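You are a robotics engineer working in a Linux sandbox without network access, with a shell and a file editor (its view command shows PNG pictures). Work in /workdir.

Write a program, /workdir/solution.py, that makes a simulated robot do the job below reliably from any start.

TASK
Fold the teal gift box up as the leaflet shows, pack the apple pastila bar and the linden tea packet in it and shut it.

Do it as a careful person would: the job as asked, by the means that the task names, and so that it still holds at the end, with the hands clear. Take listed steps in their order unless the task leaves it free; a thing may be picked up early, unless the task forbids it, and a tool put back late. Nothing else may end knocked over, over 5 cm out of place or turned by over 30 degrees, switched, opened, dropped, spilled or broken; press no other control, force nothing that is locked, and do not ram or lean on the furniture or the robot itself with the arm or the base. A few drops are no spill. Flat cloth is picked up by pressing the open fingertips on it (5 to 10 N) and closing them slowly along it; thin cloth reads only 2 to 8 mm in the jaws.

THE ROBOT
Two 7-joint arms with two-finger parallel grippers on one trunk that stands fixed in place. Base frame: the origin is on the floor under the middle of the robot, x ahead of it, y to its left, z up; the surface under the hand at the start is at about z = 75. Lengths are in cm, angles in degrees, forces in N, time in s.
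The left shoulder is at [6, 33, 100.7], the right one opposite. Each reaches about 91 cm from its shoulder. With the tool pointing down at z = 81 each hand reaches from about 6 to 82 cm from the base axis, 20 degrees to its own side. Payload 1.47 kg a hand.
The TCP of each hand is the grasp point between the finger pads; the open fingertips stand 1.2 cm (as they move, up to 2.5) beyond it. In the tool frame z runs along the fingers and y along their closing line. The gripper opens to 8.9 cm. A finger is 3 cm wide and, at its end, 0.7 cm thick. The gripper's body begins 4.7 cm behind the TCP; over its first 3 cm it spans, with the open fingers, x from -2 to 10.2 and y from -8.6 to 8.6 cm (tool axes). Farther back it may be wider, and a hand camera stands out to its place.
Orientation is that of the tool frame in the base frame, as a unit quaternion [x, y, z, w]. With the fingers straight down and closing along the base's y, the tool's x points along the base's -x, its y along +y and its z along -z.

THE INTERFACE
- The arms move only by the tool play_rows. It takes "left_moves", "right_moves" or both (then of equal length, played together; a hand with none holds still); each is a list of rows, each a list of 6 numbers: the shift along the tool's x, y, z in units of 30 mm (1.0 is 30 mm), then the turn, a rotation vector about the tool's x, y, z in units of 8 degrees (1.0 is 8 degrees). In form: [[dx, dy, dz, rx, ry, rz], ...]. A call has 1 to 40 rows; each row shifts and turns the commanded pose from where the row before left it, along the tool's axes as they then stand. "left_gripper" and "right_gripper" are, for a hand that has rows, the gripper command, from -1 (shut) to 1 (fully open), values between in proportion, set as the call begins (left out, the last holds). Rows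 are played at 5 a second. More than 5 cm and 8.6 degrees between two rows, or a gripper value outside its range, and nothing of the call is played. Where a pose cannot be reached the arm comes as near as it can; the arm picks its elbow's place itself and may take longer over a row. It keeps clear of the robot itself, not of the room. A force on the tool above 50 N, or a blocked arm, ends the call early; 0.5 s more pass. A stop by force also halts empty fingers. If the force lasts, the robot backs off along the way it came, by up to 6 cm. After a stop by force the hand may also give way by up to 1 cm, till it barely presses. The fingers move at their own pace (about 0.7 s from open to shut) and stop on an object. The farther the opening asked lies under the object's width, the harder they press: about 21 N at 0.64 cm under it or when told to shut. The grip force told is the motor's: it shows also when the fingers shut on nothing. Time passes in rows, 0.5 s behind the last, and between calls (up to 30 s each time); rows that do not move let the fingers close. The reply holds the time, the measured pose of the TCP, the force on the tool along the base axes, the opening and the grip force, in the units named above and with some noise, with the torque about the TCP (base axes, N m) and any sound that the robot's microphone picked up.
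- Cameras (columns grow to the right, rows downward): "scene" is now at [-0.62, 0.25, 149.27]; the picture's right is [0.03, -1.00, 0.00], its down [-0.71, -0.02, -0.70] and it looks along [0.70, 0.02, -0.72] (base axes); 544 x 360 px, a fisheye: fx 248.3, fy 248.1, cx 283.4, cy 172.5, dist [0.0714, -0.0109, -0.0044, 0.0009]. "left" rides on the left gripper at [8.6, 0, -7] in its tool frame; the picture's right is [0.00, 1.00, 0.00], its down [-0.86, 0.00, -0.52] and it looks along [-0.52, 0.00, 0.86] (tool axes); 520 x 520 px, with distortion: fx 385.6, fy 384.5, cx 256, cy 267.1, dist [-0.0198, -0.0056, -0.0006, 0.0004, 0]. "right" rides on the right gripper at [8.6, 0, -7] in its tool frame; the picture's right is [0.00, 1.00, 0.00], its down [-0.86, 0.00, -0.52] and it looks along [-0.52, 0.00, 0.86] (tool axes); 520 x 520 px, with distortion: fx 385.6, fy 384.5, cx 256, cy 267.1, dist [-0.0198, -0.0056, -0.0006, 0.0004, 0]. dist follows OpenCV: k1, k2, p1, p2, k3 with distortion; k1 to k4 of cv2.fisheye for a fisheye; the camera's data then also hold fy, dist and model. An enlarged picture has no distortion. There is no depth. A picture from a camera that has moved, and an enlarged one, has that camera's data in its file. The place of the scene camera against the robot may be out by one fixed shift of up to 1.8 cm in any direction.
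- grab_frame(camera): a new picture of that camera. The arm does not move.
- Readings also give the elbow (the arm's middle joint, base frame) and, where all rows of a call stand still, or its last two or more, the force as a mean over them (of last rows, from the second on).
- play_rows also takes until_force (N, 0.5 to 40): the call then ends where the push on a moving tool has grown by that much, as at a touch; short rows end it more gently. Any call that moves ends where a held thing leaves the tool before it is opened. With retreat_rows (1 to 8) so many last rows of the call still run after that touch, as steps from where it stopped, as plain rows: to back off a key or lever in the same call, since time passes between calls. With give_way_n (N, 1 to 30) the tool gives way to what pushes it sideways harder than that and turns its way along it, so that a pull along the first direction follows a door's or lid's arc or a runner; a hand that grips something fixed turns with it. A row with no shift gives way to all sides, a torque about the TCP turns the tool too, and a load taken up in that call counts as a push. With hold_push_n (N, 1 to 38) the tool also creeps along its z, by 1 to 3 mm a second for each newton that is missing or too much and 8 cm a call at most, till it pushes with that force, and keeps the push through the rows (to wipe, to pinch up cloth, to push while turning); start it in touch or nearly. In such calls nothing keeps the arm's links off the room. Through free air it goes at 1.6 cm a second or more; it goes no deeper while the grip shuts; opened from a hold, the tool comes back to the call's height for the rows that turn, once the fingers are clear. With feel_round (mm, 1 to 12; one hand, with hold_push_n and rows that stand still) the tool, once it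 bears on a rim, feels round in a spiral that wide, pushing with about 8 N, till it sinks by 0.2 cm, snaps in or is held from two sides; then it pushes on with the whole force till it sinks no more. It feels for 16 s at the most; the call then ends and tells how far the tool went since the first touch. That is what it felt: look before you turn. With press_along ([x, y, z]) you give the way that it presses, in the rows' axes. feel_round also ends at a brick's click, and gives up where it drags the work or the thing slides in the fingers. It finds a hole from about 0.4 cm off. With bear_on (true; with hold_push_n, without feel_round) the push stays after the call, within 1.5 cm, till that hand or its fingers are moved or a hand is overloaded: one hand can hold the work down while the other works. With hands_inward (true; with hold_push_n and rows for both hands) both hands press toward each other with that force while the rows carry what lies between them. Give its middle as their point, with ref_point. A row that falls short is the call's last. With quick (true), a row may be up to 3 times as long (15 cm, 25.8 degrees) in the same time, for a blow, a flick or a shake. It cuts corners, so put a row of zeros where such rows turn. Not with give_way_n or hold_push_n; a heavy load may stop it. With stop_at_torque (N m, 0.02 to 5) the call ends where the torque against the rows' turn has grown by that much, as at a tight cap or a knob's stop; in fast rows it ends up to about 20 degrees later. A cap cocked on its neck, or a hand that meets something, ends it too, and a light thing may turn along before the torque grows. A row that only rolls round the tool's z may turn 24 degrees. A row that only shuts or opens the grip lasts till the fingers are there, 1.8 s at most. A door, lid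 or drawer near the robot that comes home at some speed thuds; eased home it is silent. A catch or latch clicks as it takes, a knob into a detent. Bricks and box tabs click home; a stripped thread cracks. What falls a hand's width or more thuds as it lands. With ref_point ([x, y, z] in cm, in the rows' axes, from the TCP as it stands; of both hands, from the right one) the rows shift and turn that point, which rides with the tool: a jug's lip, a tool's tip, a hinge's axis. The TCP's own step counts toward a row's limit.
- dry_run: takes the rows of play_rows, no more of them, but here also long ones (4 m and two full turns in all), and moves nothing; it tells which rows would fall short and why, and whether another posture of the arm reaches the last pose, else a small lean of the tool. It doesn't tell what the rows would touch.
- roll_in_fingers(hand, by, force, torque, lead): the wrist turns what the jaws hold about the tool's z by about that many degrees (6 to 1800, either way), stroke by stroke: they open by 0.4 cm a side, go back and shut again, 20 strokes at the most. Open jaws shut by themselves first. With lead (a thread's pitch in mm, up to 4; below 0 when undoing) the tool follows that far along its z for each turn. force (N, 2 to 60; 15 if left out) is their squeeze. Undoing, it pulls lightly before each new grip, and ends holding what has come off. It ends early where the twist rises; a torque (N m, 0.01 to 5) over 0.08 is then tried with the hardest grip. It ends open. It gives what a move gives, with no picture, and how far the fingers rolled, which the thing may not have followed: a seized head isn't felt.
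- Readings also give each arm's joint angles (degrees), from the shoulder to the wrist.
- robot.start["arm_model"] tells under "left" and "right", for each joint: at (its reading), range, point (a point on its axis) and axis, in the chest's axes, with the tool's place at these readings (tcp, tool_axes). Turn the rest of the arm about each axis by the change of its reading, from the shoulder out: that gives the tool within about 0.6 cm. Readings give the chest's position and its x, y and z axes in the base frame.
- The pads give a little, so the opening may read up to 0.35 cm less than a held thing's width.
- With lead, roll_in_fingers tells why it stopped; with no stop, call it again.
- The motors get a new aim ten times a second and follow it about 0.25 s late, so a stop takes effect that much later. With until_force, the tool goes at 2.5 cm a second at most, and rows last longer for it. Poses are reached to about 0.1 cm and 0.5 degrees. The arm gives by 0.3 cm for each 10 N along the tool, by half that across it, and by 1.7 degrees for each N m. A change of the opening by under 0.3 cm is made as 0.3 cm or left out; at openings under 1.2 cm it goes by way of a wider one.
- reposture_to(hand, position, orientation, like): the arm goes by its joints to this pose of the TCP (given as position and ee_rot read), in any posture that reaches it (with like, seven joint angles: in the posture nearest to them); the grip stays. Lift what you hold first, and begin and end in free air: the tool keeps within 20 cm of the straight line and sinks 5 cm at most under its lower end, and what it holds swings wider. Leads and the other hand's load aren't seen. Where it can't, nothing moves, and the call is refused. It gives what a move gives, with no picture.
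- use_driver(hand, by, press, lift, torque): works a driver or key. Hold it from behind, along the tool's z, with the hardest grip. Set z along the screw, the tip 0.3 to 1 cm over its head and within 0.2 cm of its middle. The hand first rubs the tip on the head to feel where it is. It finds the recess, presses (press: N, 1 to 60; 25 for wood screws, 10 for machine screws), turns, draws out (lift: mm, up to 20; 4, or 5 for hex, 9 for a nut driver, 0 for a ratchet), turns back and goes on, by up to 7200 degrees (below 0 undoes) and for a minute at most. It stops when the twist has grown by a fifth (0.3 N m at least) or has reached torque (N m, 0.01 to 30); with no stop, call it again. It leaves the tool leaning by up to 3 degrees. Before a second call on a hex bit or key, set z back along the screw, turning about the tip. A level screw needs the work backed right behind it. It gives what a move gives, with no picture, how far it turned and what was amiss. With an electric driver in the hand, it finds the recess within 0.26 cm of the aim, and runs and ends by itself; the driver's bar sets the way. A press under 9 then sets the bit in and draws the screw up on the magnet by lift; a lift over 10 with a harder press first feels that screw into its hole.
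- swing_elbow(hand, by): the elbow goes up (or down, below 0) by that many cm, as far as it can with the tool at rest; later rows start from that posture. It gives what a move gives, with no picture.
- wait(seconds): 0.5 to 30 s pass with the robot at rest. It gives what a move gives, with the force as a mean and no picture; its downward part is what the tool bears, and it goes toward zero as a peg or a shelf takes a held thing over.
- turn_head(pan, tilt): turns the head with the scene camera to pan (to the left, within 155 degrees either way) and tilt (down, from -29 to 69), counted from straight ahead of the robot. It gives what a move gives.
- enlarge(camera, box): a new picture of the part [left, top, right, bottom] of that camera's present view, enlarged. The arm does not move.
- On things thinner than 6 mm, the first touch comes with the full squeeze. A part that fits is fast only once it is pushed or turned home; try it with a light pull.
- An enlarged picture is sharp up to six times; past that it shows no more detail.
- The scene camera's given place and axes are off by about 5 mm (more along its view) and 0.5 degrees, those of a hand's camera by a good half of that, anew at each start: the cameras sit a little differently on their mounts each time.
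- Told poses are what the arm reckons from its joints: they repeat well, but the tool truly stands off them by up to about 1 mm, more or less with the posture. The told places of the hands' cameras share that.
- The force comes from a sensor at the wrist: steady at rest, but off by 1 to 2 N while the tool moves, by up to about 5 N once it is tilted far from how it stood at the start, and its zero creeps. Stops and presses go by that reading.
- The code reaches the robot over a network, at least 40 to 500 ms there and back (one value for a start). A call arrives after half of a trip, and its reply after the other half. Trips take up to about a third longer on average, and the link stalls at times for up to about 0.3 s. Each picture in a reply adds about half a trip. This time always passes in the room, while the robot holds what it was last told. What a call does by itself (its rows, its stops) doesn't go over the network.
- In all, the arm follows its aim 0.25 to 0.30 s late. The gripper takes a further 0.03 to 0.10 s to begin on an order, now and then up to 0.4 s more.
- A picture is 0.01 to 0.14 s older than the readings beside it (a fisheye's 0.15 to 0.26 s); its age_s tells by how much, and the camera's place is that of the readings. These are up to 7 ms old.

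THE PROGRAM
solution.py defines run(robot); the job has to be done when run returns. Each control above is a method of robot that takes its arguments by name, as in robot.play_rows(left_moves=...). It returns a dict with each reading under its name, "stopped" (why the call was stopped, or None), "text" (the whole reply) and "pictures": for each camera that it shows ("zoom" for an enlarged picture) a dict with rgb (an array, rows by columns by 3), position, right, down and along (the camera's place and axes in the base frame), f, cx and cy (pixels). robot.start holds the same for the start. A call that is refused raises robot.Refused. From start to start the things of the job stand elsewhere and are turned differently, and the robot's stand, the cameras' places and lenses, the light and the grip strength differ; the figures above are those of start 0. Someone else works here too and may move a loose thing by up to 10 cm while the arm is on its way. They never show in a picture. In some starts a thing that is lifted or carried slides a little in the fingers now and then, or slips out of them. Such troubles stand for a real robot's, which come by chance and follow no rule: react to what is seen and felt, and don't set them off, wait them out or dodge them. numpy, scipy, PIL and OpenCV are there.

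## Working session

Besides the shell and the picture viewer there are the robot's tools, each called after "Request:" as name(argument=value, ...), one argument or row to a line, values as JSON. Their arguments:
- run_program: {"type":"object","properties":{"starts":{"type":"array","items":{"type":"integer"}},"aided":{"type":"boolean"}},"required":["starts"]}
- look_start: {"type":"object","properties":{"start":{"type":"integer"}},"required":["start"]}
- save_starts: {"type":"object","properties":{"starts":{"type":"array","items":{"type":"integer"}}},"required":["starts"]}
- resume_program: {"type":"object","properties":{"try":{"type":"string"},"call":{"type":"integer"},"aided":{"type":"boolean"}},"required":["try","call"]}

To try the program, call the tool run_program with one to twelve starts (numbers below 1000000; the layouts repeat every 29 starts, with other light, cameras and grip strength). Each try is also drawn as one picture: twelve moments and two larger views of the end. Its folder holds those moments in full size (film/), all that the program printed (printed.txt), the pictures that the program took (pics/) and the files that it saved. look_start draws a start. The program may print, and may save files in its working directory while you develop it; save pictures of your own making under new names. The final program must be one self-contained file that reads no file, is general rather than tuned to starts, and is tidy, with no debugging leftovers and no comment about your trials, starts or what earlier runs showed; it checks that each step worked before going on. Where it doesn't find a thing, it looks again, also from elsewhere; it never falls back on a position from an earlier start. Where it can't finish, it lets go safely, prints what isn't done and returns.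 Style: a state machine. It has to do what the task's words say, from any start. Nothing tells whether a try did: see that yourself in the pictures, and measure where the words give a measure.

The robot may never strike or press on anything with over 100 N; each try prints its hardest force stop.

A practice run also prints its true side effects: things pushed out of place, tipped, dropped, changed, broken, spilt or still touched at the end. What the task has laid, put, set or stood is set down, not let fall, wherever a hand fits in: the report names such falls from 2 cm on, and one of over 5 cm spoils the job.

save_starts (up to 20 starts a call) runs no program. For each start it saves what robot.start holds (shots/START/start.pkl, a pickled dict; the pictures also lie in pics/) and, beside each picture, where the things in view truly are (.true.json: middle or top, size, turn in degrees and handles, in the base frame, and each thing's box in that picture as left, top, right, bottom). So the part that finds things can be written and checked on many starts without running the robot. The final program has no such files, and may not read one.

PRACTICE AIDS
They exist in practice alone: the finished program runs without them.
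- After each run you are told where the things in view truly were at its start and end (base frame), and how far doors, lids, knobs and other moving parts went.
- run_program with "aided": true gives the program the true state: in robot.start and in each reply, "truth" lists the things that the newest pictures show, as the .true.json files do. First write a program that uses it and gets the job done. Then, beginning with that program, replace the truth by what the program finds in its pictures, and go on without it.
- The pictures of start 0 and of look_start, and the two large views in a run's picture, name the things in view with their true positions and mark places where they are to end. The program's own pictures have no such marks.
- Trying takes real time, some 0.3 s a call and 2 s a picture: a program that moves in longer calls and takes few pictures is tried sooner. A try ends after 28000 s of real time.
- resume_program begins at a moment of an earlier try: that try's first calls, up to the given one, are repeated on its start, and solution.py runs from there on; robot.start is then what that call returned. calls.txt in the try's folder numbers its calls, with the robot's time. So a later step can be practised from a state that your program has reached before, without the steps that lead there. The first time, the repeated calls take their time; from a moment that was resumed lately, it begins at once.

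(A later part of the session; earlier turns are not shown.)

```bash
cd /workdir && cat src/g_job.py
```

```text
# ---------------------------------------------------------------- the job

class Workbench:
    """The moves that the steps of the job share. Poses are in the box frame unless said otherwise."""

    def __init__(self, robot):
        self.arms = Arms(robot)
        self.eyes = Eyes(self.arms)

    @property
    def box(self):
        return self.eyes.box

    def in_base(self, pose):
        return compose(box_frame(self.box), pose)

    def aim(self, hand):
        return relative(box_frame(self.box), self.arms.aim[hand])

    def where(self, hand, local=fingertip()):
        position, axes = relative(box_frame(self.box), self.arms.pose(hand))
        return position + axes @ local

    def force(self, hand):
        return self.arms.force(hand) @ box_frame(self.box)[1]

    def move(self, hand, *way, **options):
        return self.arms.play({hand: [self.in_base(pose) for pose in way]}, **options)

    def move_both(self, way, **options):
        """Moves both hands, each along the way that a function gives for its side."""
        self.arms.play({hand: [self.in_base(pose) for pose in way(s)] for hand, s in SIDE.items()}, **options)

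    def travel(self, hand, pose, width=None, still=0):
        self.arms.travel({hand: self.in_base(pose)}, width, still)

    def roll(self, hand, point, axis, angle, **options):
        """Turns a hand, with what it holds, about an axis."""
        steps = np.linspace(0, angle, int(abs(angle) / 6) + 2)[1:]
        self.move(hand, *[turned(self.aim(hand), point, axis, a) for a in steps], **options)

    def withdraw(self, hand, by):
        self.arms.shift(hand, -by * self.arms.aim[hand][1][:, 2])

    def release(self, hand, width=3.5, by=7):
        self.arms.grip([hand], width)
        self.withdraw(hand, by)

    def park(self, *hands):
        self.arms.travel({hand: parked(hand, self.box) for hand in hands})

    def look(self, folds=None, slack=8):
        return self.eyes.track(folds or {}, slack)

    def reachable(self, hand, leans, pose_for):
        """The first of some leans with which a hand gets to a pose."""
        for lean in leans:
            if self.arms.reaches(hand, self.in_base(pose_for(lean))):
                return lean
        raise Failed(f"the box is out of the {hand} hand's reach")

    def check_grip(self, hand, least, most, thing):
        if not least <= self.arms.width(hand) <= most:
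            raise Failed(f"the {hand} hand does not hold the {thing}")

    def feel(self, hand, direction, force, stride, thing):
        """Steps along a direction till the hand pushes that way with about a force."""
        for _ in range(8):
            felt = -self.force(hand) @ direction
            if felt > 0.8 * force:
                return
            step = stride if felt < 0.4 * force else 0.05 * (force - felt)
            self.move(hand, shifted(self.aim(hand), step * direction), step=0.2, still=2)
        raise Failed(f"{thing} was not felt")

    def hold_down(self, hand, pose, force):
        """Presses on the floor of the box from a pose just over it, and stays pressing."""
        self.move(hand, pose, step=2)
        self.arms.press(hand, force, bear_on=True)
        if self.force(hand)[2] < force / 3:
            raise Failed("the floor of the box is not held down")

    def take_front_wall(self, hand, x, lean, camera, angle=88):
        """Grips the front wall as a handle and turns it to an angle."""
        pose = on_front_wall(x, self.box["front"] + 2, lean, camera)
        self.travel(hand, shifted(pose, 5 * ray(-EY, self.box["front"])), 4)
        self.move(hand, pose, step=2)
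        self.arms.grip([hand], 0)
        self.check_grip(hand, 0.12, 0.6, "front wall")
        self.move(hand, on_front_wall(x, angle, lean, camera), still=1)

    def carry_box(self, hand, *stops):
        """Slides the box over the table by the wall that a hand holds."""
        grip, states = self.aim(hand), glide(self.box, *stops)
        self.arms.play({hand: [compose(box_frame(state), grip) for state in states]}, still=2)
        self.eyes.box = states[-1]

    def grasp_pose(self, packet):
        """The pose, in the base frame, for taking a packet by its long sides."""
        along = spin(UP, wrap(packet.yaw, 180))[:, 0]
        return posed(packet.place + 0.55 * UP, leaning((0, 0), along), fingertip(packet.size[1]))

    def pick(self, packet):
        """Takes a packet up from the table, and tells with which hand."""
        hand, width = LEFT if packet.place[1] > 0 else RIGHT, packet.size[1]
        for _ in range(4):
            expected = packet.place
            self.arms.travel({hand: shifted(self.grasp_pose(packet), 9 * UP)}, FULL_WIDTH, 2)
            if not self.eyes.find_packet(packet, self.eyes.from_hand(hand), expected, 20):
                view = self.eyes.view_from_above(hand, expected, distance=36)
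                if not self.eyes.find_packet(packet, view, expected, 25):
                    raise Failed(f"the {packet.name} is not where it was")
            elif np.linalg.norm(packet.place - expected) < 1.5:
                break
        grasp = self.grasp_pose(packet)
        self.arms.travel({hand: shifted(grasp, 3 * UP)}, width + 2.5)
        if self.arms.play({hand: [grasp]}, step=1, until_force=6):
            raise Failed(f"a finger met something beside the {packet.name}")
        self.arms.grip([hand], width - 0.35)
        self.arms.play({hand: [shifted(grasp, 1.5 * UP)]}, step=1, still=1)
        self.check_packet(hand, packet)
        return hand

    def check_packet(self, hand, packet):
        self.check_grip(hand, packet.size[1] - 0.25, packet.size[1] + 0.4, packet.name)

    def lower(self, hand, depth):
        """Lowers a hand till what it holds touches, at most by a depth."""
        goal = shifted(self.arms.aim[hand], -depth * UP)
        return self.arms.play({hand: [goal]}, step=0.25, until_force=4)


class Job(Workbench):
    """The state machine. Each state does one step, checks it, and gives the state that follows."""

    STEPS = {
        "survey": "finding the box",
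        "make_room": "making room round the box",
        "raise_front": "raising the front wall",
        "crease_front": "creasing the front wall",
        "raise_back": "raising the back wall",
        "turn_box": "turning the box",
        "fold_ears": "folding the ears in",
        "lock_sides": "rolling the side walls over into their slots",
        "pack": "packing",
        "fold_wings": "folding the lid's wings",
        "shut_lid": "shutting the lid",
    }
    TRIES = 3

    def __init__(self, robot):
        super().__init__(robot)
        self.tea = Packet("linden tea packet", "yellow", (8.5, 5.2, 1.8))
        self.bar = Packet("apple pastila bar", "red", (11.0, 4.0, 1.8))
        self.table_edge = None
        self.side = 1  # the lid first swings to the robot's left (1) or right (-1)
        self.packed, self.locked = [], []

    @property
    def carrier(self):
        """The hand that takes the box by its front wall."""
        return HAND[-self.side]

    @property
    def helper(self):
        return HAND[self.side]

    def way_aside(self):
        """Back from the leaflet, then round till the lid points to the helper's side."""
        x = max(44, self.table_edge + 9.5)
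        return (x, self.box["y"], self.box["yaw"]), (x, -8 * self.side, 90 - 90 * self.side)

    def last_stop(self):
        """Between the arms, with the lid toward the robot."""
        return max(48, self.table_edge + 8), 0, 90

    def run(self, state="survey"):
        failures = Counter()
        while state:
            try:
                state = self.enter(state)
            except (Failed, self.arms.robot.Refused) as trouble:
                print(f"Trouble in {self.STEPS[state]}: {trouble}.")
                failures[state] += 1
                self.let_go()
                if failures[state] == self.TRIES:
                    undone = list(self.STEPS.values())[list(self.STEPS).index(state):]
                    print("Not done: " + ", ".join(undone) + ".")
                    return
        print("The box is folded, packed and shut.")

    def enter(self, state):
        return getattr(self, state)()

    def let_go(self):
        """Frees both hands and takes them out of the way."""
        for hand in SIDE:
            try:
                self.arms.aim[hand] = self.arms.pose(hand)
                if np.linalg.norm(self.arms.aim[hand][0] - parked(hand, self.box)[0]) > 3:
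                    self.release(hand, self.arms.width(hand) + 2, 9)
                    self.park(hand)
            except (Failed, self.arms.robot.Refused) as trouble:
                print(f"The {hand} hand is not clear: {trouble}.")

    # -------- getting ready

    def survey(self):
        self.arms.travel({hand: parked(hand, self.box) for hand in SIDE}, FULL_WIDTH)
        self.eyes.find_blank()
        self.eyes.calibrate(LEFT if self.box["y"] > 0 else RIGHT)
        self.table_edge = self.eyes.map_table()[2]
        return "make_room"

    def make_room(self):
        """Moves each packet that the box or a hand would sweep over to a free place."""
        self.side = 1 if cos_sin(self.box["yaw"])[0] > 0 else -1
        for packet in (self.tea, self.bar):
            self.eyes.seek_packet(packet)
            goal = self.free_place(packet)
            if np.linalg.norm(goal - packet.place) > 1.5:
                hand = self.pick(packet)
                self.arms.play({hand: [shifted(self.arms.aim[hand], goal - packet.place)]}, step=2.5, still=1)
                self.check_packet(hand, packet)
                self.lower(hand, 2)
                self.release(hand, packet.size[1] + 2, 10)
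                packet.place = goal
                self.park(hand)
        return "raise_front"

    def free_place(self, packet):
        """The nearest place for a packet that is on bare table, within reach and out of the way."""
        plan, top, _ = self.eyes.map_table()
        unswept = np.ones_like(top)
        first = glide(self.box, *self.way_aside())
        second = glide(first[-1], self.last_stop())
        for state in (self.box, *first):
            for outline in outlines(state):
                cv2.fillConvexPoly(unswept, plan.cells(outline), 0)
        for state in second:
            cv2.circle(unswept, plan.cells(box_frame(state)[0]).tolist(), 23, 0, -1)
        for state, lane in ((first[-1], 41 * EY), (second[-1], 35 * EX), (second[-1], -35 * EX)):
            origin, axes = box_frame(state)
            cv2.line(unswept, plan.cells(origin).tolist(), plan.cells(origin + axes @ lane).tolist(), 0, 7)
        radius = np.linalg.norm(packet.size[:2]) / 2
        room = cv2.distanceTransform(unswept, cv2.DIST_L2, 5) - radius
        if room[tuple(plan.cells(packet.place)[::-1])] > 1.5:
            return packet.place
        cv2.circle(top, plan.cells(packet.place).tolist(), int(radius) + 3, 1, -1)
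        shoulder = self.arms.chains[LEFT if packet.place[1] > 0 else RIGHT].points[0]
        stretch = np.linalg.norm((plan.points - shoulder)[..., :2], axis=2)
        free = (room > 3) & (cv2.distanceTransform(top, cv2.DIST_L2, 5) > radius + 2) & (np.abs(stretch - 50) < 15)
        if not free.any():
            raise Failed(f"there is no free place for the {packet.name}")
        return min(plan.points[free], key=lambda point: np.linalg.norm(point - packet.place))

    # -------- the front and back walls

    def raise_front(self):
        """One hand holds the floor down; the other lifts the front wall by its edge and grips it."""
        side, hand = self.side, self.carrier
        x, camera = -2.5 * side, side * EX
        self.look({"front": range(0, 61, 3)})
        if cos_sin(self.box["yaw"])[1] > -0.3:
            spot, facing, leans = (x, 0.5, 1.3), camera, [(0, 45), (-30 * side, 45)]
        else:
            spot, facing, leans = (-6 * side, 1.5, 1.3), EY, [(-30 * side, 14), (-40 * side, 0), (-50 * side, 0)]
        lean = self.reachable(self.helper, leans, lambda lean: posed(spot, leaning(lean, facing)))
        hold = posed(spot, leaning(lean, facing))
        seen = box_frame(self.box)[0]
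        self.travel(self.helper, shifted(hold, 6 * UP), 0)
        self.look()
        if np.linalg.norm(box_frame(self.box)[0] - seen) > 3:
            self.park(self.helper)
            return "make_room"
        self.hold_down(self.helper, hold, 30)

        lean = self.reachable(hand, (0, 15, 30, 40), lambda lean: by_front_edge(x, lean, camera))
        by_edge = partial(by_front_edge, x, lean, camera)
        for _ in range(3):
            if self.box["front"] < 16:
                self.lift_edge(hand, by_edge)
                self.look({"front": range(0, 46, 3)})
        angle = self.box["front"]
        if angle < 16:
            raise Failed("the front wall's edge does not come up")

        self.travel(hand, by_edge(angle, -2, gap=1), 3.5)
        self.move(hand, by_edge(angle, 1.3, gap=0.8), step=1.5)
        self.move(hand, *[by_edge(a, np.interp(a, (angle, 60), (1.3, 0.9))) for a in np.linspace(angle, 88, 10)],
                  step=0.5)
        grip = on_front_wall(x, 90, -side * lean, camera)
        self.move(hand, shifted(grip, 1.4 * EY), step=0.5, still=1)
        self.move(hand, grip, width=0, step=0.3, still=4)
        self.check_grip(hand, 0.12, 0.6, "front wall")
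        self.withdraw(self.helper, 10)
        self.park(self.helper)
        self.arms.shift(hand, 0.04 * self.force(hand)[2] * UP)
        self.look({"front": 90})
        self.carry_box(hand, *self.way_aside())
        return "crease_front"

    def lift_edge(self, hand, by_edge):
        """Presses a pad against the front wall's edge, drags that up by friction, and lets it go."""
        push, width = 10, 6
        self.travel(hand, by_edge(drop=-4, gap=0.8, width=width), width)
        self.move(hand, by_edge(drop=-0.2, gap=0.8, width=width), step=2, still=2)
        self.feel(hand, -UP, 4, 0.2, "the table")
        self.feel(hand, EY, push, 0.4, "the edge of the front wall")
        top = self.where(hand)[2] + 4.7 - FRONT_HEIGHT * cos_sin(self.box["front"])[1]
        for _ in range(2):
            aim, missing = self.aim(hand), top - self.where(hand)[2]
            if missing > 0.8:
                self.move(hand, *[aim] * 3, shifted(aim, missing * UP), step=0.13,
                          hold_push_n=push, press_along=[*map(float, aim[1][1])])
        self.move(hand, by_edge(drop=-4.6, gap=1, width=width), step=1.5, still=1)

    def crease_front(self):
        """Folds the front wall far over, so that it stands nearly upright when it has sprung back."""
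        hand = self.carrier
        if self.arms.width(hand) > 0.6:
            self.look({"front": self.box["front"]}, 20)
            self.take_front_wall(hand, 0, 0, self.side * EX, 90)
        self.look({"front": 90})
        self.roll(hand, FRONT_HINGE, EX, -63, still=5)
        self.roll(hand, FRONT_HINGE, EX, 70)
        self.release(hand, 4, 6)
        self.look({"front": 80})
        if self.box["front"] < 68:
            raise Failed("the front wall does not stay up")
        return "raise_back"

    def raise_back(self):
        """Tips the blank to get a finger under its far end, swings that up, then creases the wall."""
        hand, holder, camera = self.helper, self.carrier, self.side * EX

        def scoop(point):
            return by_pad(point, EY, 52, camera, 6)

        def swing(start, end):
            return [scoop(BACK_HINGE + 19.3 * ray(EY, a)) for a in np.linspace(start, end, int(abs(end - start) / 6) + 2)]

        def push(radius, start, end, lean):
            return [behind_back_wall(radius, a, lean, camera) for a in np.linspace(start, end, int(abs(end - start) / 8) + 2)]

        self.take_front_wall(holder, 0, 0, camera, 90)
        self.look({"front": 90})
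        self.roll(holder, FRONT_HINGE, EX, 53, still=2)
        self.travel(hand, scoop((0, 31, 4)), 6)
        self.move(hand, scoop((0, 31, 1)), scoop((0, 25, 1)), step=1.5)
        self.roll(holder, FRONT_HINGE, EX, -45, still=2)
        self.release(holder, 4, 5)
        hold = posed((0, -2, 1.4), leaning((0, -20), -EY), fingertip(5))
        self.travel(holder, backed(hold, 9), 5)
        self.hold_down(holder, hold, 22)
        self.move(hand, *swing(4, 98), *swing(98, 48), scoop(BACK_HINGE + 26 * ray(EY, 40)), step=2)
        self.look({"front": 80, "back": 42, "lid": 0})
        if self.box["back"] < 25:
            raise Failed("the back wall did not come up")

        low = leaning((0, 55), camera)
        self.move(hand, posed((0, 24, 5), low, BALL), width=0)
        self.move(hand, *push(5.2, 45, 75, 55), *push(4.8, 80, 160, 45), step=1.5)
        self.arms.wait(10)
        self.move(hand, *push(4.8, 160, 70, 45), step=1.5)
        self.move(hand, posed((0, 20, 3), low, BALL), posed((0, 26, 8), leaning((0, 45), camera), BALL))
        self.park(hand)
        self.withdraw(holder, 12)
        self.look({"front": 81, "back": 78, "lid": -26})
        if self.box["back"] < 65:
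            raise Failed("the back wall does not stay up")
        return "turn_box"

    def turn_box(self):
        hand = self.carrier
        self.take_front_wall(hand, 0, 0, self.side * EX)
        self.look({"front": 88})
        self.carry_box(hand, self.last_stop())
        self.release(hand, 4, 8)
        self.look({"front": 81, "back": self.box["back"], "lid": self.box["lid"]})
        if np.abs((self.box["x"], self.box["y"], self.box["yaw"] % 360) - np.array(self.last_stop())).max() > 4:
            raise Failed("the box did not come along")
        return "fold_ears"

    # -------- the ears and the side walls

    def hold_by_front(self, side):
        """The hand of one side holds the box by that end of its front wall."""
        self.take_front_wall(HAND[side], 4.5 * side, 18 * side, side * EX)

    def fold_ears(self):
        for side in (self.side, -self.side):
            hand, holder = HAND[side], HAND[-side]
            self.hold_by_front(-side)
            self.arms.shift(holder, -0.6 * UP)
            self.look({"front": 88})
            for end, name in ((-1, "front ear"), (1, "back ear")):
                sweep = [by_ear(side, end, *spot) for spot in
                         ((3.2, -1, 48), (2.2, 1, 48), (0.4, 3, 44), (-1.8, 3.6, 30), (-3, 3.1, 27))]
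                self.travel(hand, by_ear(side, end, 9, -3, 48, 8), 0)
                self.move(hand, by_ear(side, end, 8, -3, 48), by_ear(side, end, 3.5, -3, 48), step=2)
                self.move(hand, *sweep, step=1)
                self.arms.wait(3)
                self.move(hand, by_ear(side, end, -1.8, 3.6, 27), by_ear(side, end, 0.5, 3.2, 40),
                          by_ear(side, end, 4, 3, 48), by_ear(side, end, 7, 3, 48, 6), step=1.5)
                self.box[name, side] = 89
            self.arms.shift(hand, 5 * UP)
            self.release(holder, 3, 8)
            self.look({"front": 81, "back": self.box["back"], ("front ear", side): 89, ("back ear", side): 89})
        return "lock_sides"

    def lock_sides(self):
        for side in (-self.side, self.side):
            if side in self.locked:
                continue
            hand, holder = HAND[side], HAND[-side]
            self.travel(hand, posed((20 * side, 0, 12), leaning((20 * side, 0), -EY)))
            if self.locked:
                self.hold_by_front(-side)
            else:
                self.clamp_ears(-side)
            self.look({"front": self.box["front"]})
            self.bend_side(side)
            self.roll_side_in(side)
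            self.click_side(side)
            self.locked.append(side)
            self.release(holder, 3, 8)
            self.box.update({("outer", side): 90, ("top", side): 93, ("inner", side): 86})
            self.look({"front": 90, "back": 90, "lid": self.box["lid"]}, 3)
        self.park(LEFT, RIGHT)
        return "pack"

    def clamp_ears(self, side):
        """Grips both ears of one side from above."""
        hand, pose = HAND[side], posed((8.5 * side, 0.3, 2.9), leaning((0, 0), -EY))
        self.travel(hand, shifted(pose, 6 * UP), 3)
        self.move(hand, pose, step=2)
        self.arms.grip([hand], 0)
        self.check_grip(hand, 0.12, 0.8, "ears")

    def square_walls(self, hand):
        """Drags the clamped ears down, which draws the front and back walls upright."""
        for _ in range(8):
            self.arms.shift(hand, -min(0.9, self.where(hand)[2] - 0.7) * UP)
            if self.where(hand)[2] < 1 or self.force(hand)[2] > 38:
                break
        self.arms.shift(hand, 0.05 * (self.force(hand)[2] - 8) * UP)

    def bend_side(self, side):
        """Tips the box to get a finger under a side wall, swings that up and bends its top over."""
        hand, holder, out = HAND[side], HAND[-side], side * EX

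        def scoop(point):
            return by_pad(point, out, 52, -EY, SCOOP_WIDTH)

        self.roll(holder, -SIDE_X * out, -side * EY, 8, still=2)
        self.travel(hand, scoop(25 * out + 4 * UP), SCOOP_WIDTH)
        self.move(hand, scoop(25 * out + UP), scoop(19.3 * out + UP), step=1.5)
        self.roll(holder, -SIDE_X * out, -side * EY, -8)
        self.move(hand, *[scoop(SIDE_X * out + HALF_CARD * UP + 10.5 * ray(out, a)) for a in np.linspace(5, 90, 14)],
                  step=1.5)
        self.move(hand, *[scoop(8.5 * out + 6.95 * UP + 4.2 * ray(out, a)) for a in np.linspace(90, 165, 11)], step=1)
        self.move(hand, *[scoop(x * out + z * UP) for x, z in ((7, 10), (12, 10.5), (21, 10))], step=2)

    def roll_side_in(self, side):
        """Rolls a side wall over its ears with the jaws astride it, and squeezes it flat."""
        hand, out = HAND[side], side * EX

        def astride(x, z, lean, width=3.5):
            axes = leaning(lean * out, -EY)
            return posed(x * out + z * UP, axes, pad_tip(axes, out, width))

        self.move(hand, astride(21, 5, 52), width=3.5, still=2)
        self.move(hand, astride(17, 4.6, 52), astride(12, 5.3, 52), step=1.5)
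        self.move(hand, astride(10, 5.6, 52), astride(9.2, 5.6, 45), astride(9.1, 5.5, 28), astride(9.1, 5.3, 12),
                  step=0.4, turn=3, still=2)
        if not self.locked:
            self.square_walls(HAND[-side])
        self.arms.clicks = 0
        self.move(hand, astride(9.1, 5, 0), astride(9.1, 2.8, 0), astride(9.05, 1, 0), step=0.4, turn=3, still=2)
        for width in (2.4, 1.5, 0):
            self.move(hand, astride(9.05, 1, 0, max(width, 1)), width=width, step=0.3, still=4)
        self.check_grip(hand, 0.7, 1.3, "folded side wall")
        self.release(hand, 3, 7)

    def click_side(self, side):
        """Presses on top of a side wall till both its tabs have clicked into their slots."""
        hand = HAND[side]
        for y in (0, 2.8, -2.8):
            if self.arms.clicks >= 2:
                return
            pose = posed((8.3 * side, y, 7), leaning((0, 0), -EY))
            self.move(hand, shifted(pose, UP), width=0, still=3)
            self.move(hand, pose)
            self.arms.press(hand, 36, 12)
            self.withdraw(hand, 4)
        if self.arms.clicks < 2:
            raise Failed("the side wall's tabs did not click in")

    # -------- packing

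    def pack(self):
        """Lays the tea across the floor and the bar along the box on top of it."""
        for packet in (self.tea, self.bar):
            if packet in self.packed:
                continue
            self.look()
            self.eyes.seek_packet(packet)
            hand = self.pick(packet)
            side, width = SIDE[hand], packet.size[1]
            axes = leaning((0, 0), -EY if packet is self.tea else side * EX)
            level = 0.85 + sum(other.size[2] for other in self.packed)

            def holding(x, z):
                return posed((x, 0, z), axes, fingertip(width))

            self.travel(hand, holding(20 * side, 2.5))
            self.check_packet(hand, packet)
            self.move(hand, holding(18 * side, 9), holding(0, 9), step=2.5, still=1)
            self.check_packet(hand, packet)
            self.lower(hand, 9.5 - level)
            if self.where(hand, fingertip(width))[2] > level + 1:
                raise Failed(f"the {packet.name} did not go down into the box")
            self.release(hand, width + 0.7, 13)
            self.park(hand)
            self.packed.append(packet)
        return "fold_wings"

    # -------- the lid

    def look_at_lid(self, angle, slack=8, **more):
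        """The lid's angle, counted from level and wide open."""
        self.look({"lid": angle - 90, **more}, slack)
        return 90 + self.box["lid"]

    def fold_wings(self):
        """Both hands fold the wings half way by gripping them, then pinch them flat on the lid."""
        lid = self.look_at_lid(90 + self.box["lid"])
        self.arms.travel({hand: self.in_base(backed(wing_grip(s, lid, 0), 7)) for hand, s in SIDE.items()}, 5)
        self.move_both(lambda s: [wing_grip(s, lid, 0)], step=2)
        self.arms.grip(SIDE, 0)
        for hand in SIDE:
            self.check_grip(hand, 0.12, 0.6, "lid's wing")
        self.move_both(lambda s: [wing_grip(s, lid + (76 - lid) * t, 85 * t) for t in np.linspace(0, 1, 12)[1:]], still=2)
        self.move_both(lambda s: [wing_grip(s, 76 - 8 * t, 85 - 37 * t) for t in np.linspace(0, 1, 6)[1:]], still=1)
        self.arms.grip(SIDE, 3)
        self.move_both(lambda s: [backed(wing_grip(s, 68, 48), 7)])
        self.box.update({("wing", s): 43 for s in HAND})
        lid = self.look_at_lid(lid + 4)

        self.move_both(lambda s: [wing_pinch(s, lid, 16, 3.1, PINCH_WIDTH)], width=PINCH_WIDTH)
        self.move_both(lambda s: [wing_pinch(s, lid, 4.8, 3.1, PINCH_WIDTH)], step=0.7, still=1)
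        self.move_both(lambda s: [wing_pinch(s, lid, 4.8, 0.45, 0.6)], width=0, step=0.7, still=3)
        for hand in SIDE:
            self.check_grip(hand, 0.55, 1.2, "folded wing")
        self.arms.wait(10)
        self.unpinch(RIGHT, lid)
        self.move(LEFT, *[wing_pinch(1, a, 4.8, 0.45, 0.6) for a in np.linspace(lid, 115, 9)], still=2)
        self.box.update({("wing", 1): 172, ("wing", -1): 103})
        return "shut_lid"

    def unpinch(self, hand, lid):
        self.move(hand, wing_pinch(SIDE[hand], lid, 5.2, 3.1, PINCH_WIDTH), width=PINCH_WIDTH, step=0.7, still=2)
        self.move(hand, wing_pinch(SIDE[hand], lid, 20, 3.1, PINCH_WIDTH), step=1.5)

    def shut_lid(self):
        """Creases the tuck flap, keeps it folded while the lid comes down, and presses the lid home."""
        lid = self.look_at_lid(112, 4)
        above = shifted(behind_tuck(lid, -35, 4), 5 * UP)
        self.move(RIGHT, wing_pinch(-1, lid, 20, 3, 0), width=0)
        self.travel(RIGHT, shifted(above, -14 * EX))
        self.move(RIGHT, above, behind_tuck(lid, -35, 4))
        self.move(RIGHT, *[behind_tuck(lid, a, 3.8) for a in np.linspace(-20, 120, 17)], step=1, still=2)
        self.move(RIGHT, *[behind_tuck(lid, a, 4.2) for a in np.linspace(120, 30, 9)], step=1.5)
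        self.move(RIGHT, backed(astride_tuck(lid, 122), 5), step=1.5)
        self.arms.grip([RIGHT], SADDLE_WIDTH)
        self.move(RIGHT, astride_tuck(lid, 100), step=0.6, still=2)

        self.unpinch(LEFT, lid)
        self.travel(LEFT, shifted(backstop(3), 16 * EX + 3 * UP), 0)
        self.move(LEFT, backstop(3))
        self.move(LEFT, backstop(0), step=1)
        self.move(RIGHT, astride_tuck(lid, 122), step=0.6, still=2)
        self.move(RIGHT, *[astride_tuck(a, 122) for a in np.linspace(lid, 157, 13)], step=0.6, turn=4, still=1)
        self.move(RIGHT, *[astride_tuck(157 + 6 * t, 122, 35 * t) for t in np.linspace(0, 1, 6)], step=0.6, turn=6)
        self.move(RIGHT, *[astride_tuck(163 + 17 * t, 122, 35 + 30 * t) for t in np.linspace(0, 1, 6)],
                  step=0.5, turn=6, still=3)
        self.arms.shift(RIGHT, 4 * UP)
        self.move(LEFT, backstop(3), shifted(backstop(3), 16 * EX + 6 * UP))
        self.park(LEFT)
        self.move(RIGHT, posed((0, -3.5, 9), leaning((-10, 0), -EX)), width=0, still=3)
        self.arms.press(RIGHT, 15, 15)
        self.withdraw(RIGHT, 8)
        self.park(RIGHT)
        self.box.update({("wing", 1): 90, ("wing", -1): 90, "tuck": 90})
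        if self.look_at_lid(180) < 172:
            raise Failed("the lid does not stay shut")
        return None


def run(robot):
    Job(robot).run()
```

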